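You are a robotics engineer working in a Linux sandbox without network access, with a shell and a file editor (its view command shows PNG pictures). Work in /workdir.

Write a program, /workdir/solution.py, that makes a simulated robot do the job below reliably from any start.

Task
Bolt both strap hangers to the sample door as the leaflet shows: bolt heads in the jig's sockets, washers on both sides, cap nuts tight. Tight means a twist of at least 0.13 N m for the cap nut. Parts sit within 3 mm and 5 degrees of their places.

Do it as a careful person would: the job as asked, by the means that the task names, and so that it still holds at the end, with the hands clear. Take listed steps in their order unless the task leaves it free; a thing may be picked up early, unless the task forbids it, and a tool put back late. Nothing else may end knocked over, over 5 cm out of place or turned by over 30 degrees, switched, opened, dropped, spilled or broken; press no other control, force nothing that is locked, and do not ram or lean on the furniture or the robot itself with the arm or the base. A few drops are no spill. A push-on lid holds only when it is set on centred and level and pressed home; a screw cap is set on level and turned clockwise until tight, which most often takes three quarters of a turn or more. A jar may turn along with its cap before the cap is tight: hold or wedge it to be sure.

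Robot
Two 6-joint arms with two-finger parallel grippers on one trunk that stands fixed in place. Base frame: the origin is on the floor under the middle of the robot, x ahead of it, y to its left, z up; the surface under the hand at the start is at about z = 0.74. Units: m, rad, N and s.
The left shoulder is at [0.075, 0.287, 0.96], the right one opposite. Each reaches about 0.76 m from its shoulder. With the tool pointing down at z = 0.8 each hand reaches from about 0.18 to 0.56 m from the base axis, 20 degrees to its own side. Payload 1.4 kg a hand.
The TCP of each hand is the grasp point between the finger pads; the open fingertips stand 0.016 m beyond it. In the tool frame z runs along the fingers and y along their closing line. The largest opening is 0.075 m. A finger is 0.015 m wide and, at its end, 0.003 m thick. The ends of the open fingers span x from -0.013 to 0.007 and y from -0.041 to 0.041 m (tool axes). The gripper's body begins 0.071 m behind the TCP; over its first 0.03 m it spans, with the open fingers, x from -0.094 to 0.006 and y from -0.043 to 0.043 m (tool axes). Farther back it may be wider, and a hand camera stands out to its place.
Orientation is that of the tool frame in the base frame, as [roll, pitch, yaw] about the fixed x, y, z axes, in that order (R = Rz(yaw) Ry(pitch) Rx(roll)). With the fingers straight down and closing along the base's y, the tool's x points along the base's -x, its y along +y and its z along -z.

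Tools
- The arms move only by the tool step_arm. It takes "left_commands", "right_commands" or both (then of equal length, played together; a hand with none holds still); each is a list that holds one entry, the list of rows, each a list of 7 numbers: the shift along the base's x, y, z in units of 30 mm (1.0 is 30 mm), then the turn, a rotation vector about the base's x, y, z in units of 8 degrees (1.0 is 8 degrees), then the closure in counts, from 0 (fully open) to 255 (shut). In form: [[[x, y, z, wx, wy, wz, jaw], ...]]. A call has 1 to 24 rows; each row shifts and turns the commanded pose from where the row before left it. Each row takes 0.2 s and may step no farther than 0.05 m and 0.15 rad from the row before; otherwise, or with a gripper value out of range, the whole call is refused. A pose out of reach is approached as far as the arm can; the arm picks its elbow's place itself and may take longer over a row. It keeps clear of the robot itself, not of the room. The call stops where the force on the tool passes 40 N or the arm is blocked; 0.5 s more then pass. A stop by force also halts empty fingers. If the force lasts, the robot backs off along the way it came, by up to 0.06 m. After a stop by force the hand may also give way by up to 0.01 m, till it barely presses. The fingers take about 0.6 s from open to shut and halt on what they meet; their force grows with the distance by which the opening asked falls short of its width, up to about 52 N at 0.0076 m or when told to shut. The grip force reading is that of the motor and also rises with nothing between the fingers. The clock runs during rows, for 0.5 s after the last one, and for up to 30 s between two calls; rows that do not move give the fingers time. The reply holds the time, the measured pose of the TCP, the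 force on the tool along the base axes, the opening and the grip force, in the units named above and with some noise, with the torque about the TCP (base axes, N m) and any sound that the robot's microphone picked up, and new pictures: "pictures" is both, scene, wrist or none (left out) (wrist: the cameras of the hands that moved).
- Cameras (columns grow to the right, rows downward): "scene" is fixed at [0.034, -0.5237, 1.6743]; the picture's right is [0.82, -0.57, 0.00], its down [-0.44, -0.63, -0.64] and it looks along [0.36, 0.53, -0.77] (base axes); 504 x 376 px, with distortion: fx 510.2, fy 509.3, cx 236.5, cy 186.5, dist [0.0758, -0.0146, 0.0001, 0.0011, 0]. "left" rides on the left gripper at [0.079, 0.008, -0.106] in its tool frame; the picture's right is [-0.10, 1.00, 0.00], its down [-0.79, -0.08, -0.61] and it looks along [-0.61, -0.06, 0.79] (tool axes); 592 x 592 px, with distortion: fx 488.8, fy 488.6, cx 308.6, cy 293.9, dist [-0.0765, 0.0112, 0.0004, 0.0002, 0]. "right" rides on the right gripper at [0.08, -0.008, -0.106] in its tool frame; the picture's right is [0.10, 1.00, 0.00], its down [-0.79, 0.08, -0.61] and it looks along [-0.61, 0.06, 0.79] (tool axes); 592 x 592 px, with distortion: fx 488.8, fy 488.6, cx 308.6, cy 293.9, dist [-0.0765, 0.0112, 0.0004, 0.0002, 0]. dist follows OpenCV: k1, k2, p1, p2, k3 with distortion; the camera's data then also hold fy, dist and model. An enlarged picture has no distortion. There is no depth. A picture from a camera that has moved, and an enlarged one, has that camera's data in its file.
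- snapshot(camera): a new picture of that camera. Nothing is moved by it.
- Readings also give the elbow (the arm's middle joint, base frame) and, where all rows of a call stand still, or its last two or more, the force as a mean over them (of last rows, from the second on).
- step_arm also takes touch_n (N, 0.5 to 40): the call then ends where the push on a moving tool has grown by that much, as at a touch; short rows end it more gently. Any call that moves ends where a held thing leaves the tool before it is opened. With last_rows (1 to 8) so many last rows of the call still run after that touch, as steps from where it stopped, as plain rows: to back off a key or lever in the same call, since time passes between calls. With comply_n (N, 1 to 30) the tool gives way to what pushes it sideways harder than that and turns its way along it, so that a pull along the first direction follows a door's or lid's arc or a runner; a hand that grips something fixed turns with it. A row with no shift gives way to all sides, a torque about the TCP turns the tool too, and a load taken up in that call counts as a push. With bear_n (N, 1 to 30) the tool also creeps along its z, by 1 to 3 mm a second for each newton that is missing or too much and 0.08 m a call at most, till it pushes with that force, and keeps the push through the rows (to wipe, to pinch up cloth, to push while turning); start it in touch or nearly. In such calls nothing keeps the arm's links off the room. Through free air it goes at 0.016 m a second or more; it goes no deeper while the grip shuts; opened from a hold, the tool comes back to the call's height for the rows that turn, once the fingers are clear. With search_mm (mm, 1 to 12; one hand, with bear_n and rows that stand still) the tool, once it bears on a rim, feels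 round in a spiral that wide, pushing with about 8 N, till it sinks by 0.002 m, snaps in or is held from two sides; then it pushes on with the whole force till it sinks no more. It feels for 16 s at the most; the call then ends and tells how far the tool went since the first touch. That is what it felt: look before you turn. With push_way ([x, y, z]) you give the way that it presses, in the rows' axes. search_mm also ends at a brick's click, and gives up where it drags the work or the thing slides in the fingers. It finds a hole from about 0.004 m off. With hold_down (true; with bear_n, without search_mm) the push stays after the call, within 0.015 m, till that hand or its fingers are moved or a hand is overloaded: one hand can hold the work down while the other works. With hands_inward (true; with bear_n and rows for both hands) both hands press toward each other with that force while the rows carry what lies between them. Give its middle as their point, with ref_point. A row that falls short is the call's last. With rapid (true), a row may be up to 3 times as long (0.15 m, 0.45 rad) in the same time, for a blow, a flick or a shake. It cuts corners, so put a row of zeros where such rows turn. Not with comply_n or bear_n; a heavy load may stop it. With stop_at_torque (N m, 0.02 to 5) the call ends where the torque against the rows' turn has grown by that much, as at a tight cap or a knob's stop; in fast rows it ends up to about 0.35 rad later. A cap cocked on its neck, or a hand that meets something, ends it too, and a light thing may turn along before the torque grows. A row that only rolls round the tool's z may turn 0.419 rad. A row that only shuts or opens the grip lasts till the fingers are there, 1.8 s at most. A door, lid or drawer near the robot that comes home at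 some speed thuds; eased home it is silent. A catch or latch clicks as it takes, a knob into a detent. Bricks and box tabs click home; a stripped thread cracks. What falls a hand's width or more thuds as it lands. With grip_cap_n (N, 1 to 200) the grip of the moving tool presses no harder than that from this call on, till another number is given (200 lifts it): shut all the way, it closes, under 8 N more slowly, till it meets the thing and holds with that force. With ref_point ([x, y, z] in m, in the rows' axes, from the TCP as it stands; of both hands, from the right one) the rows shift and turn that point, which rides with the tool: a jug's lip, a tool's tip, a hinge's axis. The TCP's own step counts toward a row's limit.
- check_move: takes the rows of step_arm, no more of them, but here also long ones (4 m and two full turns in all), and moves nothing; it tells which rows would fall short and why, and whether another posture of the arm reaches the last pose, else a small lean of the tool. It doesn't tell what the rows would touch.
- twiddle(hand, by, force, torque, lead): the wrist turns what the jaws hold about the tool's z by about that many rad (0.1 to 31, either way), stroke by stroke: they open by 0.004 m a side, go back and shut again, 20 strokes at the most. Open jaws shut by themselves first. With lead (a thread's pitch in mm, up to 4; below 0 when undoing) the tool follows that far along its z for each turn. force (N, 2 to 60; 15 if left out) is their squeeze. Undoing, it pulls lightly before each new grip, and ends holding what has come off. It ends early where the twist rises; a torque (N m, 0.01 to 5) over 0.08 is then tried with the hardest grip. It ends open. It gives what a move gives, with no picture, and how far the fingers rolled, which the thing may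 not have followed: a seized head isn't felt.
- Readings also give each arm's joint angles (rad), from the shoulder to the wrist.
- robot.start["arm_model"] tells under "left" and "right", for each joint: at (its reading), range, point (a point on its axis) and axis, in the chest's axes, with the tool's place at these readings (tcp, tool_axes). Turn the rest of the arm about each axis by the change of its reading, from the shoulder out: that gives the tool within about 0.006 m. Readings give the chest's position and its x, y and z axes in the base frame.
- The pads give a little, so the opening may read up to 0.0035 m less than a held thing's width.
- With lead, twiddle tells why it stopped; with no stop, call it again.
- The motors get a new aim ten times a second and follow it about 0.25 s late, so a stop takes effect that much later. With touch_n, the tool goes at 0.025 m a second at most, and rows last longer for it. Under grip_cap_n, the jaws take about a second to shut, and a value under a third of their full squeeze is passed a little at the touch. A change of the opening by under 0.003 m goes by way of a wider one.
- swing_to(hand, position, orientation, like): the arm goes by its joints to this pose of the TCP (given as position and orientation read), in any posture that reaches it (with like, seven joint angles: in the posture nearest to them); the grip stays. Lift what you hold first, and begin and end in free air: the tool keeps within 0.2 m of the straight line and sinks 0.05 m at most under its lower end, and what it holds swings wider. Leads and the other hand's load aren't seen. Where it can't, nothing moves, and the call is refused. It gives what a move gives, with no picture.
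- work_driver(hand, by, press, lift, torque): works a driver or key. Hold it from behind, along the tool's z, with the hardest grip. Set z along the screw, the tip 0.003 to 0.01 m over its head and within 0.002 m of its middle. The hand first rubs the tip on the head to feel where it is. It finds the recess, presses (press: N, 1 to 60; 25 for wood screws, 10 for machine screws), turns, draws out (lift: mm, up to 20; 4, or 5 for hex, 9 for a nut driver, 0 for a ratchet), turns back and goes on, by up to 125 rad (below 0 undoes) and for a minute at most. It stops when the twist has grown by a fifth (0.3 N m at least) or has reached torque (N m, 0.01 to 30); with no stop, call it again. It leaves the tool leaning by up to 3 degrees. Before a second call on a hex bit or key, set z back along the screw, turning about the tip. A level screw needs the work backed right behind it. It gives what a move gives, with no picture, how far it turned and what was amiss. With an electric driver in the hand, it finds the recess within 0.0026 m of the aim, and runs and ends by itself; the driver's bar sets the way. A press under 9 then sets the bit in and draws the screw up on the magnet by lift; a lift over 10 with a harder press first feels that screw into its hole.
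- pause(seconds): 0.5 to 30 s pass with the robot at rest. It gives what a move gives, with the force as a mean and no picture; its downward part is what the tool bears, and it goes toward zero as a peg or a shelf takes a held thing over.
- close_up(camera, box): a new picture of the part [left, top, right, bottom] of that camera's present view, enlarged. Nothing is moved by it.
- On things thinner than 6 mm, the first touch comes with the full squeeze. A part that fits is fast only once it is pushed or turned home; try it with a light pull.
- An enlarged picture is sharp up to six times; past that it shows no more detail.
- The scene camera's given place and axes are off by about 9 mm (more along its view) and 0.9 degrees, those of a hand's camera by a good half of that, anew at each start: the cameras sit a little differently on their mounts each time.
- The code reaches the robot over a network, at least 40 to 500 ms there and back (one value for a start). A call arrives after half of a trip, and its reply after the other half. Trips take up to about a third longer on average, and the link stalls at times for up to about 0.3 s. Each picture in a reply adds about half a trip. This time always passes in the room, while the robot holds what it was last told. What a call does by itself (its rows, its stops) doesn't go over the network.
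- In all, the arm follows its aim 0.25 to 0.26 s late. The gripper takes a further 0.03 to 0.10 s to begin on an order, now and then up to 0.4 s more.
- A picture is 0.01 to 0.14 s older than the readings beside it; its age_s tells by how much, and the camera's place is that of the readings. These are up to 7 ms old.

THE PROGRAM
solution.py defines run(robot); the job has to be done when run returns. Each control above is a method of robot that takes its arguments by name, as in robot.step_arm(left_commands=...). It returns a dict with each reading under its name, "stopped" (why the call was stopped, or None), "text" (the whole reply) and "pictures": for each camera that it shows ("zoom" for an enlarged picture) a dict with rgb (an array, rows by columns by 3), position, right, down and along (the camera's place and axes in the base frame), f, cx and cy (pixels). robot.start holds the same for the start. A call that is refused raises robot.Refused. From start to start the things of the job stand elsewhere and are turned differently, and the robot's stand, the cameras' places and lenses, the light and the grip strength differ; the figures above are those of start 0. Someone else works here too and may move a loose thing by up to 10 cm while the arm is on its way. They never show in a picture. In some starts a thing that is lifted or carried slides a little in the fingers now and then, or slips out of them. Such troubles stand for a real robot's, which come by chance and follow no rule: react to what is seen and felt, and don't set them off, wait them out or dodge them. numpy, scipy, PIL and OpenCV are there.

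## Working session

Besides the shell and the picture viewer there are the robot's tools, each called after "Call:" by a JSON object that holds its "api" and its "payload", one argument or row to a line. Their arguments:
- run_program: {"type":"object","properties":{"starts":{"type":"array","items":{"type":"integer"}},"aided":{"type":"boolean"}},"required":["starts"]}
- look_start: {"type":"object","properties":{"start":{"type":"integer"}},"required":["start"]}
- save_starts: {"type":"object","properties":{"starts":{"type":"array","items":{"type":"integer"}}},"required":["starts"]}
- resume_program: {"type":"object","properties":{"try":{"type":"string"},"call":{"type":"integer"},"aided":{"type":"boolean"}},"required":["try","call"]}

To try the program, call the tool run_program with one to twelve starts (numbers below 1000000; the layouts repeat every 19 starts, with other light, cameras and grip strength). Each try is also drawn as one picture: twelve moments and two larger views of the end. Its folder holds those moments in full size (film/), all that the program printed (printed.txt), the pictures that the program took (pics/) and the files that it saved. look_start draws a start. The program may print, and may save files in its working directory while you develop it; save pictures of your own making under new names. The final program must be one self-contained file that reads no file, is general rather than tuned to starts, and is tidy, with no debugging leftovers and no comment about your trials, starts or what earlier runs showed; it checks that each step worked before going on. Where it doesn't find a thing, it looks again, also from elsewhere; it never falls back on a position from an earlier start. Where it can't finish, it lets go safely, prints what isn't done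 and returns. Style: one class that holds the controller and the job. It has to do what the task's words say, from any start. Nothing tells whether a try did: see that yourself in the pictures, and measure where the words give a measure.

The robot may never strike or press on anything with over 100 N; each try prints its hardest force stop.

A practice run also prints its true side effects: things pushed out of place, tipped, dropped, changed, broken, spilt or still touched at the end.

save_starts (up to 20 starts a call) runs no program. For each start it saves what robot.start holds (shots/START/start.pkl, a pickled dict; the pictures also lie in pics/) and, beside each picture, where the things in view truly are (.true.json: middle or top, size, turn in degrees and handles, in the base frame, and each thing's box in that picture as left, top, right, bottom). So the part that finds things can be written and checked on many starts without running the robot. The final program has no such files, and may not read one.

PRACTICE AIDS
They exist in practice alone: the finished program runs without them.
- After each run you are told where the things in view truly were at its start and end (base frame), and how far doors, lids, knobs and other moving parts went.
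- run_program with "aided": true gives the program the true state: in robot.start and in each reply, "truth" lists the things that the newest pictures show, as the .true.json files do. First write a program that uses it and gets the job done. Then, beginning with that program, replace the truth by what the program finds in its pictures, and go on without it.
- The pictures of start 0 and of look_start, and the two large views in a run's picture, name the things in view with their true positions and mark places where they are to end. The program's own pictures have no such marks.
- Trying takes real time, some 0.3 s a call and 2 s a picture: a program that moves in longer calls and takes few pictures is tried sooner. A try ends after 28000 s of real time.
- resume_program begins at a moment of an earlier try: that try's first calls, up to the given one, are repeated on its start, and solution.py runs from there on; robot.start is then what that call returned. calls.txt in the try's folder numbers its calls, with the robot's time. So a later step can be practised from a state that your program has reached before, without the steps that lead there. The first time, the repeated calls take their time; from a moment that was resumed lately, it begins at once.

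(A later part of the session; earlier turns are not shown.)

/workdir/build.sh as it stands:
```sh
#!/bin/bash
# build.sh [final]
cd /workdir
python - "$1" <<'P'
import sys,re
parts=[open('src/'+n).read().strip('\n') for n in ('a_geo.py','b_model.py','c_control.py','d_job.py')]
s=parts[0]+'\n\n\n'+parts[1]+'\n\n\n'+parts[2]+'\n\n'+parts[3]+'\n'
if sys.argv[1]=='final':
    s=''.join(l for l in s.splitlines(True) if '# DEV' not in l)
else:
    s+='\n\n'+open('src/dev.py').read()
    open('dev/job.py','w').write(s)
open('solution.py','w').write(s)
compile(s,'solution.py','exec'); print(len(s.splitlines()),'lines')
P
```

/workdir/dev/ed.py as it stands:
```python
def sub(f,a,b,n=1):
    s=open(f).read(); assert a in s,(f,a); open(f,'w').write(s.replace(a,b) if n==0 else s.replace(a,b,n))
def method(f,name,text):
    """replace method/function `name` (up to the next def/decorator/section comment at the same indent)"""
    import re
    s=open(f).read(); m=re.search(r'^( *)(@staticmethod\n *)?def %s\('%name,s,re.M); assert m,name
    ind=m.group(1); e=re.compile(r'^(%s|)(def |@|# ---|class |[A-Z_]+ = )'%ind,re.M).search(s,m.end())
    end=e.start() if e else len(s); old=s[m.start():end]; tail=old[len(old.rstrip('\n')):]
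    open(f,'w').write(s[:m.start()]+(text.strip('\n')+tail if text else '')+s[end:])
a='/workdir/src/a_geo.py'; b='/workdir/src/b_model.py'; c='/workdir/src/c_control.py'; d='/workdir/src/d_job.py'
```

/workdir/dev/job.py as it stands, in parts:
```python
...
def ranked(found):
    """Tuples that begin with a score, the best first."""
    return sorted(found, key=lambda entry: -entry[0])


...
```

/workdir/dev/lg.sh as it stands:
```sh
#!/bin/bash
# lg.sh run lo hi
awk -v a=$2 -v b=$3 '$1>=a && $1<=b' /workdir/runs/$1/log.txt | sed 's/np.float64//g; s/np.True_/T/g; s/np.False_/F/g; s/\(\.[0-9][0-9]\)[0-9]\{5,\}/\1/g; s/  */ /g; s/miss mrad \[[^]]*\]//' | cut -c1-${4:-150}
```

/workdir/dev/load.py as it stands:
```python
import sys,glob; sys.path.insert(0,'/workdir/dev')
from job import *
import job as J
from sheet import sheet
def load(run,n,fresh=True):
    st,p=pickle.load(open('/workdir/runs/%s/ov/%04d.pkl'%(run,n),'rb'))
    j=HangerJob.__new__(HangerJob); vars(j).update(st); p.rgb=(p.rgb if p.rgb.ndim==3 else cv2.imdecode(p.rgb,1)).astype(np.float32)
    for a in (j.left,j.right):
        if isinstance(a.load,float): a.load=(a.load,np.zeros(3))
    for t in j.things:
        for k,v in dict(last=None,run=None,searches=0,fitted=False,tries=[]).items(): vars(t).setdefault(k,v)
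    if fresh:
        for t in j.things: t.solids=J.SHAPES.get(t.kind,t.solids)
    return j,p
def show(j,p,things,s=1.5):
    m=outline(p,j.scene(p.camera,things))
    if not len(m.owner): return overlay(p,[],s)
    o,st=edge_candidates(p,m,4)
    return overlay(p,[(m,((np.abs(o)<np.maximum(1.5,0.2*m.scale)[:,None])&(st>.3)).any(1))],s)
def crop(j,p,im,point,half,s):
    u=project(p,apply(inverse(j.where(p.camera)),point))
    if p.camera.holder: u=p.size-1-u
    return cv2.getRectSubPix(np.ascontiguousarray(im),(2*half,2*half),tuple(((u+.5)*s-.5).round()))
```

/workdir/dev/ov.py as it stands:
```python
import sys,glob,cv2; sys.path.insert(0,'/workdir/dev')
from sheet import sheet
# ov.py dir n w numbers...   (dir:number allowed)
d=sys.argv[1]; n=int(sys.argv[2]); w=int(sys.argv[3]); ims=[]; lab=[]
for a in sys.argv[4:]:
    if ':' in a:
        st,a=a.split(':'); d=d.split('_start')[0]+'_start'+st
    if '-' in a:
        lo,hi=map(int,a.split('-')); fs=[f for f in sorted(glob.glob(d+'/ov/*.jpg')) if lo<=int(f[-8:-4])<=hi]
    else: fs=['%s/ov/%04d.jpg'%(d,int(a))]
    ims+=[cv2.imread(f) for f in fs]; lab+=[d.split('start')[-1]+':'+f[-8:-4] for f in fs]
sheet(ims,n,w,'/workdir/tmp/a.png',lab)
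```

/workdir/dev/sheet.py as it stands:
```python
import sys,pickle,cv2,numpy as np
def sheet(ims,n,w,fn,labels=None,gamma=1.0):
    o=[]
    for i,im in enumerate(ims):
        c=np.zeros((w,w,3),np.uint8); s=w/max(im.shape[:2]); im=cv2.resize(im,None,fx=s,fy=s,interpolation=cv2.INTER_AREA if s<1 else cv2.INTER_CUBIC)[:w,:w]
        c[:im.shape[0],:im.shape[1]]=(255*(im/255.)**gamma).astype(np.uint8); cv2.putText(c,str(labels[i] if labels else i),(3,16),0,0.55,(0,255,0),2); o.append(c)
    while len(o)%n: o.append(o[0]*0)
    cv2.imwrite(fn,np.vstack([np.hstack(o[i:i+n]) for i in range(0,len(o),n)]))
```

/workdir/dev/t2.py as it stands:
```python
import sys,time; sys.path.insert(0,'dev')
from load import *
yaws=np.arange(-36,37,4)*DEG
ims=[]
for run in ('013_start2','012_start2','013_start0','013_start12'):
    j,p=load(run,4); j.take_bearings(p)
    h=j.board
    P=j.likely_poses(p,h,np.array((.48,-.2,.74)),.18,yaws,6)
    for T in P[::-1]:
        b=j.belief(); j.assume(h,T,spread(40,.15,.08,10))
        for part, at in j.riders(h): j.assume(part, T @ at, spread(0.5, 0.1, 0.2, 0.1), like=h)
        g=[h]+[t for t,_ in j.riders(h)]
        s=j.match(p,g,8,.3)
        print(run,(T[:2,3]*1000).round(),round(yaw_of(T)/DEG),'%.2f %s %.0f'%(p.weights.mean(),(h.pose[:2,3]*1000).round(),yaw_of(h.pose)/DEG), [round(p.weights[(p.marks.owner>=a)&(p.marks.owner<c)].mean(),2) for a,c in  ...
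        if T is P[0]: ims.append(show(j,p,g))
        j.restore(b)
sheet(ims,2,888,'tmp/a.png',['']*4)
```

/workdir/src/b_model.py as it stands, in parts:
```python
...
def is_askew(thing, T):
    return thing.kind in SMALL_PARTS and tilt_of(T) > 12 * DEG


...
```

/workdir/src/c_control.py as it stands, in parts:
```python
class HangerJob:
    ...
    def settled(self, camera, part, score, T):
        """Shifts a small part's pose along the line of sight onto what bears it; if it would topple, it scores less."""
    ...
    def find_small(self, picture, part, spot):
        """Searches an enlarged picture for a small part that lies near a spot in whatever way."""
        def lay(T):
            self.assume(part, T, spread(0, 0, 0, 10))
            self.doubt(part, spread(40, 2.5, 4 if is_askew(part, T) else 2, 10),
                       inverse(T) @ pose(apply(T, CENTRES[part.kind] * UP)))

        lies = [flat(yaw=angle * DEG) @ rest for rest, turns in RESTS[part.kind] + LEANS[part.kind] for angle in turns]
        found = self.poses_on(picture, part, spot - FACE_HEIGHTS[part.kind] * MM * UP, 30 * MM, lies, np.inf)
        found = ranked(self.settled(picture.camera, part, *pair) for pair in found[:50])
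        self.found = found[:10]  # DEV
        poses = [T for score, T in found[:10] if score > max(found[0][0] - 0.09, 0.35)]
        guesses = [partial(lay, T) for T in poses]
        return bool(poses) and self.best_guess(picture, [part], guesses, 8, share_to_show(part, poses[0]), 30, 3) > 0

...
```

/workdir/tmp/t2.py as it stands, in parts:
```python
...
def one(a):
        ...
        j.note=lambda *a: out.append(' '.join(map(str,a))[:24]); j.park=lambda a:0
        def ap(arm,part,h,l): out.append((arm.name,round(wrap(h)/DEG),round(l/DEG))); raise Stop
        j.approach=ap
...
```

```bash
cd /workdir; sed -i 's/def ap(arm,part,h,l):/def ap(arm,part,h,l,m):/' tmp/t2.py; python tmp/t2.py
```

```text
020_start56 36 bolt True 27s 0.76 (array([ 534., -309.,  752.]), 0) ['18/91/0.69 t0>3', '23/96/0.74 t0>0', '19/102/0.69 t0>3'] ['ROOM 25.189238522316796', 'RETRIEVE 7.1 room 28.3', ('right', 0, 25)]
020_start61 246 washer True 8s 0.64 (array([ 454., -157.,  761.]), 8) ['8/52/0.86 t18>8', '8/49/0.87 t18>9', '9/49/0.88 t18>9'] ['ROOM 10.10017439446968', 'RETRIEVE 7.4 room 10.1', ('right', 18, 15)]
018_start1001 38 bolt True 25s 0.78 (array([ 522., -115.,  748.]), 93) ['10/52/0.89 t94>93'] ['ROOM -2.199356941823141', 'RETRIEVE -1.4 room -1.7', ('right', 2, 35)]
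020_start59 163 bolt True 14s 0.57 (array([ 519., -181.,  758.]), 112) ['4/34/0.83 t105>112'] ['ROOM 12.160953840362982', 'RETRIEVE 4.9 room 6.3', ('right', 39, 25)]
```

```bash
cd /workdir; cat > tmp/e4.py <<'P'
import sys; sys.path.insert(0,'dev')
from ed import *
sub(c,'''        found = ranked(self.settled(picture.camera, part, *pair) for pair in found[:50])
''','''        upright = [self.settled(picture.camera, part, *pair)[1] for pair in found if not is_askew(part, pair[1])]
        found = ranked(self.settled(picture.camera, part, *pair) for pair in found[:50])
''')
sub(c,'guesses = [partial(lay, T) for T in poses]','guesses = [partial(lay, T) for T in upright[:1] + poses]')
P
python tmp/e4.py; ./build.sh; python tmp/t2.py
```

```text
2062 lines
020_start56 36 bolt True 22s 0.76 (array([ 534., -309.,  752.]), 0) ['19/102/0.69 t0>3', '18/91/0.69 t0>3', '23/96/0.74 t0>0'] ['ROOM 25.189238522316796', 'RETRIEVE 7.1 room 28.3', ('right', 0, 25)]
020_start61 246 washer True 7s 0.64 (array([ 454., -157.,  761.]), 8) ['7/51/0.83 t0>3', '8/52/0.86 t18>8', '8/49/0.87 t18>9'] ['ROOM 10.10017439446968', 'RETRIEVE 7.4 room 10.1', ('right', 18, 15)]
018_start1001 38 bolt True 24s 0.78 (array([ 522., -115.,  748.]), 93) ['10/52/0.89 t94>93'] ['ROOM -2.199356941823141', 'RETRIEVE -1.4 room -1.7', ('right', 2, 35)]
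020_start59 163 bolt True 16s 0.57 (array([ 519., -181.,  758.]), 112) ['4/34/0.83 t105>112'] ['ROOM 12.160953840362982', 'RETRIEVE 4.9 room 6.3', ('right', 39, 25)]
```

Call:
{"api": "run_program", "payload": {
  "starts": [1003,1004,1005,1006,1007,1010]
}}

```text
start 1003: the program ran to its end; ended at 427 s after 231 calls; force stops 0; side effects: none; picture: runs/021_start1003/film.png
truly, at the start (base frame, m): sample door middle [0.505, 0.39, 0.77], turned -90.0 degrees; strap hanger middle [0.683, 0.39, 0.756], turned 13.0 degrees; strap hanger middle [0.765, 0.409, 0.756], turned 13.0 degrees; door bolt middle [0.568, -0.148, 0.77], turned -95.0 degrees; black washer middle [0.509, -0.139, 0.762], turned -99.0 degrees; black washer middle [0.455, -0.131, 0.762], turned -99.0 degrees; door bolt middle [0.561, -0.196, 0.77], turned -108.0 degrees; black washer middle [0.502, -0.187, 0.762], turned -99.0 degrees; black washer middle [0.447, -0.178, 0.762], turned -99.0 degrees; door bolt middle [0.554, -0.243, 0.77], turned -85.0 degrees; black washer middle [0.494, -0.234, 0.762], turned -99.0 degrees; black washer middle [0.44, -0.226, 0.762], turned -99.0 degrees; door bolt middle [0.547, -0.291, 0.77], turned -101.0 degrees; black washer middle [0.487, -0.281, 0.762], turned -99.0 degrees; black washer middle [0.433, -0.273, 0.762], turned -99.0 degrees; cap nut middle [0.4, -0.122, 0.762], turned -99.0 degrees
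truly, at the end (base frame, m): sample door middle [0.505, 0.39, 0.77], turned -90.0 degrees; strap hanger middle [0.683, 0.39, 0.756], turned 13.0 degrees; strap hanger middle [0.765, 0.409, 0.756], turned 13.0 degrees; door bolt middle [0.533, 0.155, 0.78], turned -30.0 degrees; black washer middle [0.509, -0.139, 0.762], turned -99.0 degrees; black washer middle [0.533, 0.155, 0.765], turned -87.0 degrees; door bolt middle [0.561, -0.196, 0.77], turned -108.0 degrees; black washer middle [0.447, -0.178, 0.762], turned -99.0 degrees; door bolt middle [0.554, -0.243, 0.77], turned -85.0 degrees; black washer middle [0.494, -0.234, 0.762], turned -99.0 degrees; door bolt middle [0.546, -0.29, 0.77], turned -101.0 degrees; black washer middle [0.487, -0.281, 0.762], turned -99.0 degrees; black washer middle [0.433, -0.273, 0.762], turned -99.0 degrees; cap nut middle [0.339, 0.036, 0.75], turned -12.0 degrees; cap nut middle [0.393, -0.17, 0.762], turned -82.0 degrees; cap nut middle [0.386, -0.217, 0.762], turned -65.0 degrees
Setback: dropped for practice.
Setback: dropped for practice.
Setback: dropped for practice.
calls 231 clock 426.5 real 599 cpu 93

start 1004: the program ran to its end; ended at 207 s after 105 calls; force stops 1, the hardest at 40 N; side effects: none; picture: runs/021_start1004/film.png
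truly, at the start (base frame, m): sample door middle [0.459, 0.363, 0.77], turned -104.0 degrees; strap hanger middle [0.666, 0.387, 0.756], turned 0.0 degrees; strap hanger middle [0.751, 0.387, 0.756], turned 0.0 degrees; door bolt middle [0.516, -0.118, 0.77], turned -84.0 degrees; black washer middle [0.456, -0.12, 0.762], turned -88.0 degrees; black washer middle [0.401, -0.122, 0.762], turned -88.0 degrees; door bolt middle [0.517, -0.166, 0.77], turned -97.0 degrees; black washer middle [0.457, -0.168, 0.762], turned -88.0 degrees; black washer middle [0.402, -0.17, 0.762], turned -88.0 degrees; door bolt middle [0.519, -0.214, 0.77], turned -74.0 degrees; black washer middle [0.459, -0.216, 0.762], turned -88.0 degrees; black washer middle [0.404, -0.218, 0.762], turned -88.0 degrees; door bolt middle [0.521, -0.262, 0.77], turned -90.0 degrees; black washer middle [0.461, -0.264, 0.762], turned -88.0 degrees; black washer middle [0.406, -0.266, 0.762], turned -88.0 degrees; cap nut middle [0.346, -0.124, 0.762], turned -88.0 degrees
truly, at the end (base frame, m): sample door middle [0.459, 0.363, 0.77], turned -104.0 degrees; strap hanger middle [0.666, 0.387, 0.756], turned 0.0 degrees; strap hanger middle [0.751, 0.387, 0.756], turned 0.0 degrees; door bolt middle [0.516, -0.118, 0.77], turned -84.0 degrees; black washer middle [0.456, -0.12, 0.762], turned -88.0 degrees; black washer middle [0.401, -0.122, 0.762], turned -88.0 degrees; door bolt middle [0.517, -0.166, 0.77], turned -97.0 degrees; black washer middle [0.457, -0.168, 0.762], turned -88.0 degrees; black washer middle [0.402, -0.17, 0.762], turned -88.0 degrees; door bolt middle [0.519, -0.213, 0.77], turned -76.0 degrees; black washer middle [0.459, -0.216, 0.762], turned -88.0 degrees; black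 washer middle [0.404, -0.218, 0.762], turned -88.0 degrees; door bolt middle [0.329, 0.039, 0.746], turned 140.0 degrees; black washer middle [0.461, -0.264, 0.762], turned -88.0 degrees; black washer middle [0.406, -0.266, 0.762], turned -88.0 degrees; cap nut middle [0.346, -0.124, 0.762], turned -88.0 degrees
Setback: dropped for practice.
Setback: the left arm was stopped: stopped in row 4 (left hand): the force on the tool passed its limit at 40 N (the readings are from after the stop); the commanded pose is now the measured one.
Setback: the left arm was stopped: it fell short.
Setback: the left arm was stopped: it fell short.
Setback: the left arm was stopped: it fell short.
Setback: the left arm was stopped: it fell short.
Setback: the left arm was stopped: it fell short.
Setback: the left arm was stopped: it fell short.
Setback: the left arm was stopped: it fell short.
Setback: the left arm was stopped: it fell short.
gave up a bolt could not be fitted
or(f"the {arm.name} arm was stopped: {stop}")
RuntimeError: the left arm was stopped: it fell short

calls 105 clock 205.7 real 306 cpu 59

start 1005: the program ran to its end; ended at 453 s after 233 calls; force stops 1, the hardest at 40 N; side effects: none; picture: runs/021_start1005/film.png
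truly, at the start (base frame, m): sample door middle [0.399, 0.353, 0.77], turned -110.0 degrees; strap hanger middle [0.698, 0.393, 0.756], turned 15.0 degrees; strap hanger middle [0.78, 0.415, 0.756], turned 15.0 degrees; door bolt middle [0.617, -0.161, 0.77], turned -103.0 degrees; black washer middle [0.559, -0.144, 0.762], turned -107.0 degrees; black washer middle [0.507, -0.128, 0.762], turned -107.0 degrees; door bolt middle [0.603, -0.207, 0.77], turned -116.0 degrees; black washer middle [0.546, -0.19, 0.762], turned -107.0 degrees; black washer middle [0.493, -0.174, 0.762], turned -107.0 degrees; door bolt middle [0.59, -0.253, 0.77], turned -93.0 degrees; black washer middle [0.532, -0.236, 0.762], turned -107.0 degrees; black washer middle [0.479, -0.22, 0.762], turned -107.0 degrees; door bolt middle [0.576, -0.299, 0.77], turned -109.0 degrees; black washer middle [0.518, -0.282, 0.762], turned -107.0 degrees; black washer middle [0.466, -0.266, 0.762], turned -107.0 degrees; cap nut middle [0.454, -0.113, 0.762], turned -107.0 degrees
truly, at the end (base frame, m): sample door middle [0.399, 0.353, 0.77], turned -110.0 degrees; strap hanger middle [0.698, 0.393, 0.756], turned 15.0 degrees; strap hanger middle [0.78, 0.415, 0.756], turned 15.0 degrees; door bolt middle [0.617, -0.161, 0.77], turned -103.0 degrees; black washer middle [0.559, -0.144, 0.762], turned -107.0 degrees; black washer middle [0.507, -0.128, 0.762], turned -107.0 degrees; door bolt middle [0.603, -0.207, 0.77], turned -116.0 degrees; black washer middle [0.546, -0.19, 0.762], turned -107.0 degrees; black washer middle [0.493, -0.174, 0.762], turned -107.0 degrees; door bolt middle [0.589, -0.253, 0.77], turned -93.0 degrees; black washer middle [0.532, -0.236, 0.762], turned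 -107.0 degrees; black washer middle [0.479, -0.22, 0.762], turned -107.0 degrees; door bolt middle [0.533, -0.045, 0.78], turned 90.0 degrees; black washer middle [0.533, -0.046, 0.765], turned -130.0 degrees; black washer middle [0.466, -0.266, 0.762], turned -107.0 degrees; cap nut middle [0.454, -0.113, 0.762], turned -107.0 degrees
Setback: dropped for practice.
Setback: dropped for practice.
Setback: the right arm was stopped: stopped in row 24 (right hand): the force on the tool passed its limit at 40 N (the readings are from after the stop); the commanded pose is now the measured one.
calls 234 clock 452.5 real 638 cpu 100

start 1006: the program ran to its end; ended at 818 s after 292 calls; force stops 0; side effects: none; picture: runs/021_start1006/film.png
truly, at the start (base frame, m): sample door middle [0.448, 0.357, 0.77], turned -97.0 degrees; strap hanger middle [0.673, 0.383, 0.756], turned 2.0 degrees; strap hanger middle [0.758, 0.387, 0.756], turned 2.0 degrees; door bolt middle [0.554, -0.168, 0.77], turned -98.0 degrees; black washer middle [0.496, -0.155, 0.762], turned -102.0 degrees; black washer middle [0.442, -0.144, 0.762], turned -102.0 degrees; door bolt middle [0.544, -0.215, 0.77], turned -111.0 degrees; black washer middle [0.486, -0.202, 0.762], turned -102.0 degrees; black washer middle [0.432, -0.191, 0.762], turned -102.0 degrees; door bolt middle [0.534, -0.262, 0.77], turned -88.0 degrees; black washer middle [0.475, -0.249, 0.762], turned -102.0 degrees; black washer middle [0.422, -0.237, 0.762], turned -102.0 degrees; door bolt middle [0.524, -0.309, 0.77], turned -104.0 degrees; black washer middle [0.465, -0.296, 0.762], turned -102.0 degrees; black washer middle [0.411, -0.284, 0.762], turned -102.0 degrees; cap nut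 middle [0.388, -0.132, 0.762], turned -102.0 degrees
truly, at the end (base frame, m): sample door middle [0.448, 0.357, 0.77], turned -97.0 degrees; strap hanger middle [0.673, 0.383, 0.756], turned 2.0 degrees; strap hanger middle [0.758, 0.387, 0.756], turned 2.0 degrees; door bolt middle [0.593, 0.155, 0.78], turned -30.0 degrees; black washer middle [0.496, -0.155, 0.762], turned -102.0 degrees; black washer middle [0.592, 0.154, 0.765], turned -81.0 degrees; black washer middle [0.432, -0.191, 0.762], turned -102.0 degrees; door bolt middle [0.524, -0.309, 0.77], turned -104.0 degrees; cap nut middle [0.52, -0.026, 0.761], turned -136.0 degrees; cap nut middle [0.378, -0.179, 0.762], turned -85.0 degrees; cap nut middle [0.368, -0.226, 0.762], turned -68.0 degrees; bolt board middle [0.456, -0.22, 0.752], turned -102.0 degrees; middle plank middle [0.538, -0.379, 0.747], turned -90.0 degrees; leaflet middle [0.812, 0.007, 0.873], turned -92.0 degrees; knob plank middle [0.542, -0.452, 0.747], turned -91.0 degrees
Setback: dropped for practice.
Setback: dropped for practice.
Setback: dropped for practice.
gave up a nut is not to be found
calls 292 clock 817.0 real 1185 cpu 406

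start 1007: the program ran to its end; ended at 448 s after 224 calls; force stops 0; side effects: none; picture: runs/021_start1007/film.png
truly, at the start (base frame, m): sample door middle [0.398, 0.349, 0.77], turned -89.0 degrees; strap hanger middle [0.697, 0.378, 0.756], turned 1.0 degrees; strap hanger middle [0.782, 0.379, 0.756], turned 1.0 degrees; door bolt middle [0.578, -0.137, 0.77], turned -77.0 degrees; black washer middle [0.519, -0.146, 0.762], turned -81.0 degrees; black washer middle [0.465, -0.155, 0.762], turned -81.0 degrees; door bolt middle [0.586, -0.184, 0.77], turned -90.0 degrees; black washer middle [0.527, -0.194, 0.762], turned -81.0 degrees; black washer middle [0.472, -0.203, 0.762], turned -81.0 degrees; door bolt middle [0.594, -0.232, 0.77], turned -67.0 degrees; black washer middle [0.534, -0.241, 0.762], turned -81.0 degrees; black washer middle [0.48, -0.25, 0.762], turned -81.0 degrees; door bolt middle [0.601, -0.279, 0.77], turned -83.0 degrees; black washer middle [0.542, -0.289, 0.762], turned -81.0 degrees; black washer middle [0.487, -0.297, 0.762], turned -81.0 degrees; cap nut middle [0.411, -0.164, 0.762], turned -81.0 degrees
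truly, at the end (base frame, m): sample door middle [0.398, 0.349, 0.77], turned -89.0 degrees; strap hanger middle [0.697, 0.378, 0.756], turned 1.0 degrees; strap hanger middle [0.782, 0.379, 0.756], turned 1.0 degrees; door bolt middle [0.533, 0.155, 0.78], turned -90.0 degrees; black washer middle [0.519, -0.147, 0.762], turned -81.0 degrees; black washer middle [0.533, 0.155, 0.765], turned -39.0 degrees; door bolt middle [0.586, -0.184, 0.77], turned -90.0 degrees; black washer middle [0.527, -0.194, 0.762], turned -81.0 degrees; black washer middle [0.472, -0.203, 0.762], turned -81.0 degrees; door bolt middle [0.594, -0.232, 0.77], turned -67.0 degrees; black washer middle [0.534, -0.241, 0.762], turned -81.0 degrees; black washer middle [0.48, -0.25, 0.762], turned -81.0 degrees; door bolt middle [0.601, -0.279, 0.77], turned -83.0 degrees; black washer middle [0.542, -0.289, 0.762], turned -81.0 degrees; black washer middle [0.487, -0.297, 0.762], turned -81.0 degrees; cap nut middle [0.337, 0.038, 0.75], turned -73.0 degrees
Setback: dropped for practice.
Setback: dropped for practice.
Setback: dropped for practice.
calls 224 clock 447.6 real 650 cpu 103

start 1010: the program ran to its end; ended at 416 s after 222 calls; force stops 0; side effects: none; picture: runs/021_start1010/film.png
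truly, at the start (base frame, m): sample door middle [0.503, 0.385, 0.77], turned -85.0 degrees; strap hanger middle [0.675, 0.391, 0.756], turned 7.0 degrees; strap hanger middle [0.759, 0.401, 0.756], turned 7.0 degrees; black washer middle [0.544, -0.144, 0.762], turned -88.0 degrees; black washer middle [0.489, -0.145, 0.762], turned -88.0 degrees; black washer middle [0.545, -0.192, 0.762], turned -88.0 degrees; black washer middle [0.49, -0.193, 0.762], turned -88.0 degrees; door bolt middle [0.607, -0.238, 0.77], turned -74.0 degrees; black washer middle [0.492, -0.241, 0.762], turned -88.0 degrees; cap nut middle [0.434, -0.147, 0.762], turned -88.0 degrees; cap nut middle [0.436, -0.195, 0.762], turned -71.0 degrees; cap nut middle [0.437, -0.243, 0.762], turned -54.0 degrees; cap nut middle [0.438, -0.291, 0.762], turned -37.0 degrees; edge plank middle [0.538, -0.525, 0.747], turned -89.0 degrees; knob plank middle [0.542, -0.452, 0.747], turned -91.0 degrees; middle plank middle [0.538, -0.379, 0.747], turned -90.0 degrees
truly, at the end (base frame, m): sample door middle [0.503, 0.385, 0.77], turned -85.0 degrees; strap hanger middle [0.675, 0.391, 0.756], turned 7.0 degrees; strap hanger middle [0.759, 0.401, 0.756], turned 7.0 degrees; black washer middle [0.544, -0.144, 0.762], turned -88.0 degrees; door bolt middle [0.605, -0.19, 0.77], turned -97.0 degrees; black washer middle [0.545, -0.192, 0.762], turned -88.0 degrees; door bolt middle [0.607, -0.238, 0.77], turned -74.0 degrees; black washer middle [0.547, -0.24, 0.762], turned -88.0 degrees; black washer middle [0.492, -0.241, 0.762], turned -88.0 degrees; door bolt middle [0.608, -0.286, 0.77], turned -90.0 degrees; black washer middle [0.548, -0.288, 0.762], turned -88.0 degrees; black washer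 middle [0.493, -0.289, 0.762], turned -88.0 degrees; cap nut middle [0.337, 0.038, 0.75], turned -73.0 degrees; cap nut middle [0.436, -0.195, 0.762], turned -71.0 degrees; cap nut middle [0.437, -0.243, 0.762], turned -54.0 degrees; cap nut middle [0.438, -0.291, 0.762], turned -37.0 degrees
Setback: dropped for practice.
Setback: dropped for practice.
Setback: dropped for practice.
calls 222 clock 416.2 real 618 cpu 102
```

```bash
cd /workdir; for s in 1003 1004 1005 1006 1007 1010; do echo == $s; grep "DROP\|SIGHTED\|FOUND\|SETBACK\|PICK\|RETRIEVE\|ROOM\|DONE\|GAVE" runs/021_start$s/log.txt | grep -v "for practice" | sed 's/  */ /g; s/\(\.[0-9]\)[0-9]*/\1/g' | cut -c1-80 | head -32; done
```

```text
== 1003
15 36s PICK right bolt [ 572.1 -153.6 747.9] 16 24
38 70s PICK left bolt [346.7 24.1 740.2] -44 18
52 92s DROP bolt lift [345.1 21.1 769.3]
62 108s SIGHTED [345.3 21.8 740.3] 0 0.8
64 133s FOUND bolt [345.5 22.1 739.7] tilt 0
64 133s ROOM 116.2
64 133s PICK left bolt [345.5 22.1 739.7] -44 18
91 171s DONE bolt
91 171s PICK left washer [ 459.3 -134.9 760.8] -47 33
104 194s DROP washer edge [405.6 83.3 757.7]
113 206s SIGHTED [403.1 82.6 739.7] 0 0.8
115 212s FOUND washer [403.2 82.5 739.6] tilt 1
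115 212s ROOM -0.3
115 212s RETRIEVE 6.9 room 8.1
116 220s PICK left washer [403.2 82.5 739.6] 352 25
137 252s PICK left washer [344.9 34.7 740.9] -43 18
161 283s DONE washer
161 283s PICK left nut [ 405.2 -126.7 751.8] -51 30
174 305s DROP nut mid [496.3 59.7 807.4]
183 316s SIGHTED [563.1 57.2 759.3] 88 0.7
185 334s FOUND nut [561.9 57.7 760.8] tilt 89
185 334s RETRIEVE 6.4 room 40.1
186 339s PICK left nut [561.9 57.7 760.8] 6 45
208 382s SIGHTED [350.9 31.1 739.8] 0 0.8
210 391s FOUND nut [350.6 30.7 740.4] tilt 0
210 391s PICK left nut [350.6 30.7 740.4] -43 18
231 426s DONE nut
== 1004
15 37s PICK right bolt [ 518.1 -261.7 748.0] 5 36
33 61s DROP bolt lift [ 519.4 -264.8 776.3]
42 73s SIGHTED [ 518.9 -264.0 756.1] 91 0.6
44 100s FOUND bolt [ 518.6 -264.3 755.7 ] tilt 92
44 100s RETRIEVE 4.2 room 7.3
45 105s PICK right bolt [ 518.6 -264.3 755.7 ] 93 45
72 154s SIGHTED [345.2 26.2 745.5] 91 0.7
74 168s FOUND bolt [344.3 25.2 747.0] tilt 93
74 168s RETRIEVE 6.6 room 63.1
74 168s PICK left bolt [344.3 25.2 747.0] -39 45
78 178s SETBACK the left arm was stopped: stopped in row 4 (left hand): the forc
81 181s SETBACK the left arm was stopped: it fell short
84 185s SETBACK the left arm was stopped: it fell short
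87 188s SETBACK the left arm was stopped: it fell short
90 191s SETBACK the left arm was stopped: it fell short
93 194s SETBACK the left arm was stopped: it fell short
96 197s SETBACK the left arm was stopped: it fell short
99 200s SETBACK the left arm was stopped: it fell short
102 203s SETBACK the left arm was stopped: it fell short
102 203s GAVE UP a bolt could not be fitted
== 1005
15 38s PICK right bolt [ 565.1 -298.4 748.0] 0 24
28 58s DROP bolt lift [ 561.3 -293.1 772.9]
37 70s SIGHTED [ 549.2 -314.2 763.0] 115 0.4
39 101s FOUND bolt [ 550.0 -314.0 761.6] tilt 115
39 101s RETRIEVE 4.2 room 6.8
40 106s PICK right bolt [ 550.0 -314.0 761.6] 290 15
64 151s SIGHTED [334.9 26.6 744.0] 91 0.7
66 165s FOUND bolt [334.0 25.7 745.3] tilt 93
66 165s RETRIEVE 6.4 room 61.6
66 165s PICK left bolt [334.0 25.7 745.3] -39 35
93 218s SIGHTED [329.8 37.1 742.0] 0 0.8
95 229s FOUND bolt [329.9 37.3 741.9] tilt 0
95 229s PICK right bolt [329.9 37.3 741.9] 51 21
114 256s DONE bolt
114 256s PICK right washer [ 510.1 -279.6 760.8] 3 21
126 277s DROP washer edge [388. 96.9 756.5 ]
136 293s SIGHTED [387.3 96.9 739.7] 1 0.8
138 300s FOUND washer [387.5 96.4 739.0] tilt 1
138 300s ROOM -1.6
138 300s RETRIEVE 7.0 room 7.6
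139 308s PICK left washer [387.5 96.4 739.0] 1 15
158 336s PICK right washer [331.3 37.6 740.9] 51 21
185 376s DONE washer
185 376s PICK right nut [ 404.3 -248.4 751.7 ] 9 24
200 395s SETBACK the right arm was stopped: stopped in row 24 (right hand): the 
212 422s ROOM 42.5
212 422s PICK right nut [329.8 22.7 741.1] 50 24
234 452s DONE nut
== 1006
15 39s PICK right bolt [ 557.4 -173.4 748.0] 14 21
40 78s PICK left bolt [342.6 21.5 740.2] -45 30
54 104s DROP bolt lift [343.6 18.6 766.9]
64 120s SIGHTED [348.1 14.6 747.4] 94 0.7
66 146s FOUND bolt [348.4 14.8 746.5] tilt 93
66 146s RETRIEVE 5.9 room 6.2
67 152s PICK right bolt [348.4 14.8 746.5] 114 35
94 203s SIGHTED [345.4 20.8 740.4] 0 0.8
96 217s FOUND bolt [345.6 21. 740.0] tilt 0
96 217s PICK left bolt [345.6 21. 740.0] -44 30
137 276s DONE bolt
137 276s PICK left washer [ 445.2 -148.1 760.8] -49 33
153 304s DROP washer edge [414.8 86.9 758.2]
162 318s SIGHTED [409.1 88.6 740.5] 0 0.5
164 325s FOUND washer [409.6 88.2 739.6] tilt 1
164 325s ROOM -1.8
164 325s RETRIEVE 5.2 room 4.8
165 333s PICK left washer [409.6 88.2 739.6] -2 45
184 364s PICK left washer [342.0 32.7 741.1] -43 27
210 401s DONE washer
210 401s PICK left nut [ 391.7 -136.2 751.9] -53 30
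225 428s DROP nut mid [493.4 5.2 808.3]
287 770s GAVE UP a nut is not to be found
== 1007
15 37s PICK right bolt [ 581.3 -136.2 747.9] 17 27
33 66s PICK left bolt [345.0 26.7 740.1 ] -44 18
47 89s DROP bolt lift [339.6 30.8 769.9]
57 105s SIGHTED [334.2 37.2 748.5] 95 0.7
60 135s FOUND bolt [334.5 37.4 748.1] tilt 95
60 135s RETRIEVE 6.6 room 52.0
61 141s PICK left bolt [334.5 37.4 748.1] -46 45
85 188s SIGHTED [346.5 38.4 741.6] 0 0.8
87 202s FOUND bolt [346.7 38.5 741.2] tilt 0
87 202s PICK left bolt [346.7 38.5 741.2] -42 18
110 237s DONE bolt
110 237s PICK left washer [ 468.6 -152.9 760.8] -48 36
124 262s DROP washer edge [406.1 68.6 757.9]
133 274s SIGHTED [405.1 69.2 739.7] 0 0.8
135 281s FOUND washer [404.9 69.1 740.2] tilt 1
135 281s ROOM -1.0
135 281s RETRIEVE 6.8 room 6.5
136 289s PICK left washer [404.9 69.1 740.2] 353 25
154 319s PICK left washer [346. 36.9 740.8] -43 18
176 349s DONE washer
176 349s PICK left nut [ 414.6 -161.2 751.9] -52 33
191 372s DROP nut lift [ 420.9 -164.3 777.9]
201 388s SIGHTED [ 423.1 -164.4 752. ] 0 0.8
203 410s FOUND nut [ 423.0 -164.2 752.1] tilt 0
203 410s ROOM 15.8
203 410s PICK left nut [ 423.0 -164.2 752.1] -52 36
224 448s DONE nut
== 1010
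15 37s PICK right bolt [ 603.8 -142.8 747.9] 16 33
33 65s PICK left bolt [340.0 23.1 740.1] -45 30
47 88s DROP bolt lift [328. 32.8 769.3]
57 103s SIGHTED [326.2 33.6 740.6] 0 0.8
59 128s FOUND bolt [326.4 33.9 740.1] tilt 0
59 128s RETRIEVE 7.2 room 1000.0
60 135s PICK right bolt [326.4 33.9 740.1] 54 15
77 158s PICK left bolt [340.5 25.0 740.7] -44 30
99 192s DONE bolt
99 192s PICK left washer [ 488.8 -143.9 760.8] -46 36
111 214s DROP washer edge [406.5 97.9 756.1]
126 237s SIGHTED [403.8 100.3 739.8] 0 0.5
129 249s FOUND washer [404.0 100.6 739.5] tilt 0
129 249s ROOM -1.8
129 249s RETRIEVE 6.5 room 6.0
130 258s PICK left washer [404.0 100.6 739.5] 355 45
152 289s PICK left washer [339.7 40.0 741.0] -43 27
176 322s DONE washer
176 322s PICK left nut [ 434.2 -144.8 751.9] -50 33
189 342s DROP nut lift [ 437.6 -145.0 780.7]
199 358s SIGHTED [ 437.4 -141.6 752.0] 0 0.8
201 378s FOUND nut [ 437.2 -141.5 752.2 ] tilt 1
201 378s ROOM 17.3
201 378s PICK left nut [ 437.2 -141.5 752.2 ] -49 33
222 416s DONE nut
```

```bash
cd /workdir; dev/lg.sh 021_start1004 72 88 900 | cut -c1-900 | grep -v "^7[23]"; python dev/ov.py runs/021_start1004 3 500 74 76 77
```

```text
74 168s FOUND bolt [344.38 25.23 747.06] tilt 93
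74 168s RETRIEVE 6.6 room 63.1
74 168s PICK left bolt [344.38 25.23 747.06] -39 45
74 168s pic 74 right f1843 finger:0.00(no) table:0.00(no) bolt:0.89[,1.3,0.8,-1.5]
75 173s move right 21  mm [-0.12 0.47 0.1 ]
76 178s move left 19  mm [-1.69 -0.02 -1.58]
77 178s pic 77 left f701 finger:0.76 table:0.81 bolt:0.90[,1.1,0.5,-0.2]
78 178s TEXT follow 5 [ -0.15 -2.23 -3.44 -37.16 -0.56 -1.06] clock: 179.6 | left_position: [0.3121, 0.0564, 0.7518] | left_orientation: [-3.115, 0.729, 2.501] | left_wrist_force: [-1.2, 0.6, -1.5] | left_torque: [-0.1, -0.11, 0.02] | left_finger_gap: 0.0185 | left_finger_force: 0.1 | left_joint angles: [0.789, 0.456, 0.0, 2.573, -0.614, 1.642, 0.11] | left_elbow: [0.1558, 0.203, 1.1971] | right_position: [0.2784, -0.3629, 0.9652] | right_orientation: [-3.087, 0.031, -3.091] | right_wrist_force: [-0.3, -0.3, 0.3] | right_torque: [0.0, -0.03, 0.03] | right_finger_gap: 0.0745 | right_finger_force: 0.0 | right_joint angles: [-0.201, -0.051, 0.0, 1.929, 1.218, 1.614, -0.251] | right_elbow: [0.067, -0.3011, 1.2241] | left joints allow a turn about the tool's z of: [1.92, -0.524] | chest position: [0.0, -0.0001, 0.9599] | chest axes: [[1.0, 0.0, 0.0], [0.0, 1.0, 0.0], [0.0, 0.0, 1.0]] | stops 
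78 178s SETBACK the left arm was stopped: stopped in row 4 (left hand): the force on the tool passed its limit at 40 N (the readings are from after the stop); the commanded pose is now the measured one
79 181s set_jaws [ 2.6 -1. -0.6 6. -7.9 2.8] gap 34.3 grip 0.0 stops so far: 1, the hardest at 40 N
81 181s swing left [-0.52 0.14 -0.67 1.32 3.9 -1.17] None
81 181s TEXT follow 14 [ 0.65 -381.79 -123.25 484.35 -4.19 6.01] clock: 182.4 | left_position: [0.2937, 0.0742, 0.7766] | left_orientation: [-3.121, 0.721, 2.505] | left_wrist_force: [3.9, -0.6, -3.8] | left_torque: [-0.08, -0.03, -0.11] | left_finger_gap: 0.0343 | left_finger_force: 0.0 | left_joint angles: [0.794, 0.274, 0.0, 2.663, -0.513, 1.653, 0.119] | left_elbow: [0.1241, 0.235, 1.214] | left hand out of reach, approached as far as the arm can: row 4 (row 4: the arm would meet the robot's body; short by 0.005 m and 0.0 rad) | right_position: [0.2784, -0.3629, 0.9652] | right_orientation: [-3.087, 0.031, -3.091] | right_wrist_force: [0.4, -0.1, -0.4] | right_torque: [0.0, 0.0, 0.02] | right_finger_gap: 0.0745 | right_finger_force: 0.0 | right_joint angles: [-0.201, -0.051, 0.0, 1.929, 1.218, 1.614, -0.251] | right_elbow: [0.067, -0.3011, 1.2241] | left joints allow a turn about the
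81 181s SETBACK the left arm was stopped: it fell short
82 185s set_jaws [ 0.9 -0.1 -0.1 0. 0.5 0.5] gap 50.0 grip 0.1 stops so far: 1, the hardest at 40 N
84 185s swing left [ 0.44 -0.1 0.15 -0.76 -0.35 2.69] None
84 185s TEXT follow 13 [ -10.56 -479.75 -50.09 524.67 -5.91 -6.89] clock: 185.4 | left_position: [0.2933, 0.0747, 0.778] | left_orientation: [-3.119, 0.722, 2.504] | left_wrist_force: [3.5, -2.7, -3.6] | left_torque: [-0.02, -0.08, -0.01] | left_finger_gap: 0.05 | left_finger_force: 0.0 | left_joint angles: [0.792, 0.267, 0.0, 2.667, -0.51, 1.651, 0.117] | left_elbow: [0.123, 0.2359, 1.2151] | left hand out of reach, approached as far as the arm can: row 1 (row 1: the arm would meet the robot's body; short by 0.006 m and 0.017 rad) | right_position: [0.2784, -0.363, 0.9652] | right_orientation: [-3.087, 0.031, -3.091] | right_wrist_force: [-1.0, -0.3, 0.2] | right_torque: [0.0, 0.0, 0.05] | right_finger_gap: 0.0745 | right_finger_force: 0.1 | right_joint angles: [-0.201, -0.051, 0.0, 1.929, 1.218, 1.614, -0.251] | right_elbow: [0.067, -0.3011, 1.2241] | left joints allow a turn about the
84 185s SETBACK the left arm was stopped: it fell short
85 188s set_jaws [ 1. 0.2 -0. 0.3 1.4 -0. ] gap 66.1 grip 0.0 stops so far: 1, the hardest at 40 N
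87 188s swing left [-0.47 0.19 -0.38 0.84 1.58 0.23] None
87 188s TEXT follow 13 [ -8.97 -474.45 -49.4 517.08 -7.19 -8.14] clock: 188.4 | left_position: [0.2935, 0.075, 0.7797] | left_orientation: [-3.117, 0.728, 2.506] | left_wrist_force: [1.9, -2.7, -4.1] | left_torque: [-0.01, -0.03, 0.0] | left_finger_gap: 0.0661 | left_finger_force: 0.2 | left_joint angles: [0.792, 0.258, 0.0, 2.67, -0.51, 1.651, 0.117] | left_elbow: [0.1209, 0.2379, 1.2148] | left hand out of reach, approached as far as the arm can: row 1 (row 1: the arm would meet the robot's body; short by 0.006 m and 0.017 rad) | right_position: [0.2784, -0.3629, 0.9652] | right_orientation: [-3.087, 0.031, -3.091] | right_wrist_force: [0.2, 0.2, -0.6] | right_torque: [0.02, 0.0, 0.0] | right_finger_gap: 0.0745 | right_finger_force: 0.0 | right_joint angles: [-0.201, -0.051, 0.0, 1.929, 1.218, 1.614, -0.251] | right_elbow: [0.067, -0.3011, 1.2241] | left joints allow a turn about the t
87 188s SETBACK the left arm was stopped: it fell short
88 191s set_jaws [ 0. -0. -0.2 0.1 0. 0. ] gap 74.9 grip 0.0 stops so far: 1, the hardest at 40 N[ WARN:0@0.026] global loadsave.cpp:275 findDecoder imread_('runs/021_start1004/ov/0076.jpg'): can't open/read file: check file path/integrity
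Traceback (most recent call last):
  File "/workdir/dev/ov.py", line 12, in <module>
    sheet(ims,n,w,'/workdir/tmp/a.png',lab)
    ~~~~~^^^^^^^^^^^^^^^^^^^^^^^^^^^^^^^^^^
  File "/workdir/dev/sheet.py", line 5, in sheet
    c=np.zeros((w,w,3),np.uint8); s=w/max(im.shape[:2]); im=cv2.resize(im,None,fx=s,fy=s,interpolation=cv2.INTER_AREA if s<1 else cv2.INTER_CUBIC)[:w,:w]
                                          ^^^^^^^^
AttributeError: 'NoneType' object has no attribute 'shape'
```

View /workdir/runs/021_start1004/film.png

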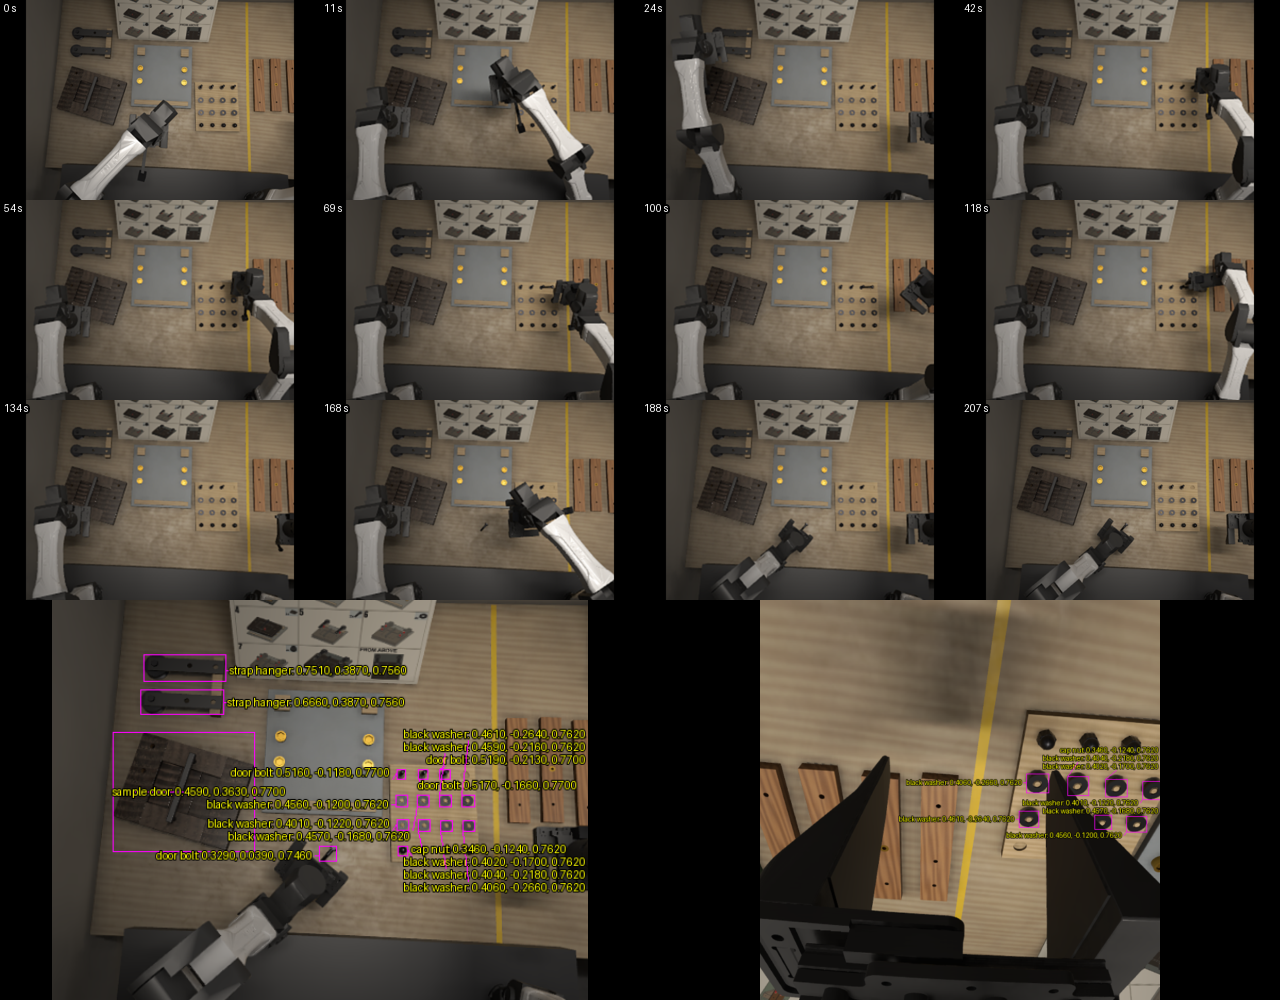

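```bash
cd /workdir; dev/lg.sh 021_start1006 232 262 170 | grep pic; python dev/ov.py runs/021_start1006 4 390 234 235 236 237 240 241 246 247
```

```text
234 444s pic 234 right f489 finger:0.87 table:0.85
235 444s pic 235 right f1750 finger:0.82 table:0.85 nut:0.34(no) nut:0.34(no) nut:0.35(no) nut:0.88(no) nut:0.88(no) nut:0.26(no) nut:0.35(no) nut:0.43(no) nut:0.59(no) n
237 463s pic 237 right f489 finger:0.86 table:0.84
238 463s pic 238 right f1924 finger:0.00(no) table:0.84 nut:0.33(no) nut:0.58(no) nut:0.89(no) nut:0.37(no) nut:0.28(no) nut:0.37(no) nut:0.89(no) nut:0.85(no) nut:0.55(n
239 463s pic 239 right f1532 finger:0.83 table:0.88 nut:0.90(no) nut:0.86(no) nut:0.00(no) nut:0.89(no) nut:0.00(no) nut:0.90(no) nut:0.90(no) nut:0.90(no) nut:0.00(no) n
240 463s pic 240 right f1389 finger:0.00(no) table:0.84 nut:0.86(no) nut:0.88(no) nut:0.00(no) nut:0.86(no) nut:0.84(no) nut:0.91(no) nut:0.00(no) nut:0.91(no) nut:0.91(n
241 463s pic 241 right f1280 finger:0.00(no) table:0.83 nut:0.89(no) nut:0.89(no) nut:0.86(no) nut:0.90(no) nut:0.90(no) nut:0.00(no) nut:0.85(no) nut:0.89(no) nut:0.51(n
244 508s pic 244 left f489 finger:0.87 table:0.85
245 508s pic 245 left f2079 finger:0.90 table:0.90 nut:0.90(no) nut:0.90(no) nut:0.89(no) nut:0.00(no) nut:0.90(no) nut:0.88(no) nut:0.00(no) nut:0.85(no) nut:0.89(no) nu
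246 508s pic 246 left f2064 finger:0.84 table:0.78 nut:0.43(no) nut:0.43(no) nut:0.38(no) nut:0.35(no) nut:0.46(no) nut:0.84(no)
247 508s pic 247 left f1410 finger:0.84 table:0.81
248 508s pic 248 left f1909 finger:0.90 table:0.84
251 552s pic 251 right f489 finger:0.86 table:0.83
252 552s pic 252 right f1898 finger:0.71 table:0.86 nut:0.88(no) nut:0.88(no) nut:0.89(no) nut:0.86(no) nut:0.88(no) nut:0.84(no) nut:0.91(no) nut:0.90(no) nut:0.89(no)
253 552s pic 253 right f1425 finger:0.73 table:0.87 nut:0.87(no) nut:0.89(no) nut:0.85(no) nut:0.87(no) nut:0.91(no) nut:0.87(no) nut:0.90(no) nut:0.87(no) nut:0.90(no) n
254 552s pic 254 right f1239 finger:0.00(no) table:0.80 nut:0.90(no) nut:0.76(no) nut:0.00(no) nut:0.00(no) nut:0.84(no) nut:0.90(no) nut:0.89(no) nut:0.60(no) nut:0.00(n
255 552s pic 255 right f1286 finger:0.00(no) table:0.88
257 594s pic 257 right f489 finger:0.88 table:0.83
258 594s pic 258 right f1384 finger:0.00(no) table:0.82 nut:0.31(no) nut:0.31(no) nut:0.33(no) nut:0.90(no) nut:0.33(no) nut:0.88(no) nut:0.88(no) nut:0.33(no) nut:0.32(n
259 594s pic 259 right f1736 finger:0.83 table:0.87
260 594s pic 260 right f1327 finger:0.00(no) table:0.85
261 594s pic 261 right f2180 finger:0.89 table:0.87[ WARN:0@0.036] global loadsave.cpp:275 findDecoder imread_('runs/021_start1006/ov/0236.jpg'): can't open/read file: check file path/integrity
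Traceback (most recent call last):
  File "/workdir/dev/ov.py", line 12, in <module>
    sheet(ims,n,w,'/workdir/tmp/a.png',lab)
    ~~~~~^^^^^^^^^^^^^^^^^^^^^^^^^^^^^^^^^^
  File "/workdir/dev/sheet.py", line 5, in sheet
    c=np.zeros((w,w,3),np.uint8); s=w/max(im.shape[:2]); im=cv2.resize(im,None,fx=s,fy=s,interpolation=cv2.INTER_AREA if s<1 else cv2.INTER_CUBIC)[:w,:w]
                                          ^^^^^^^^
AttributeError: 'NoneType' object has no attribute 'shape'
```

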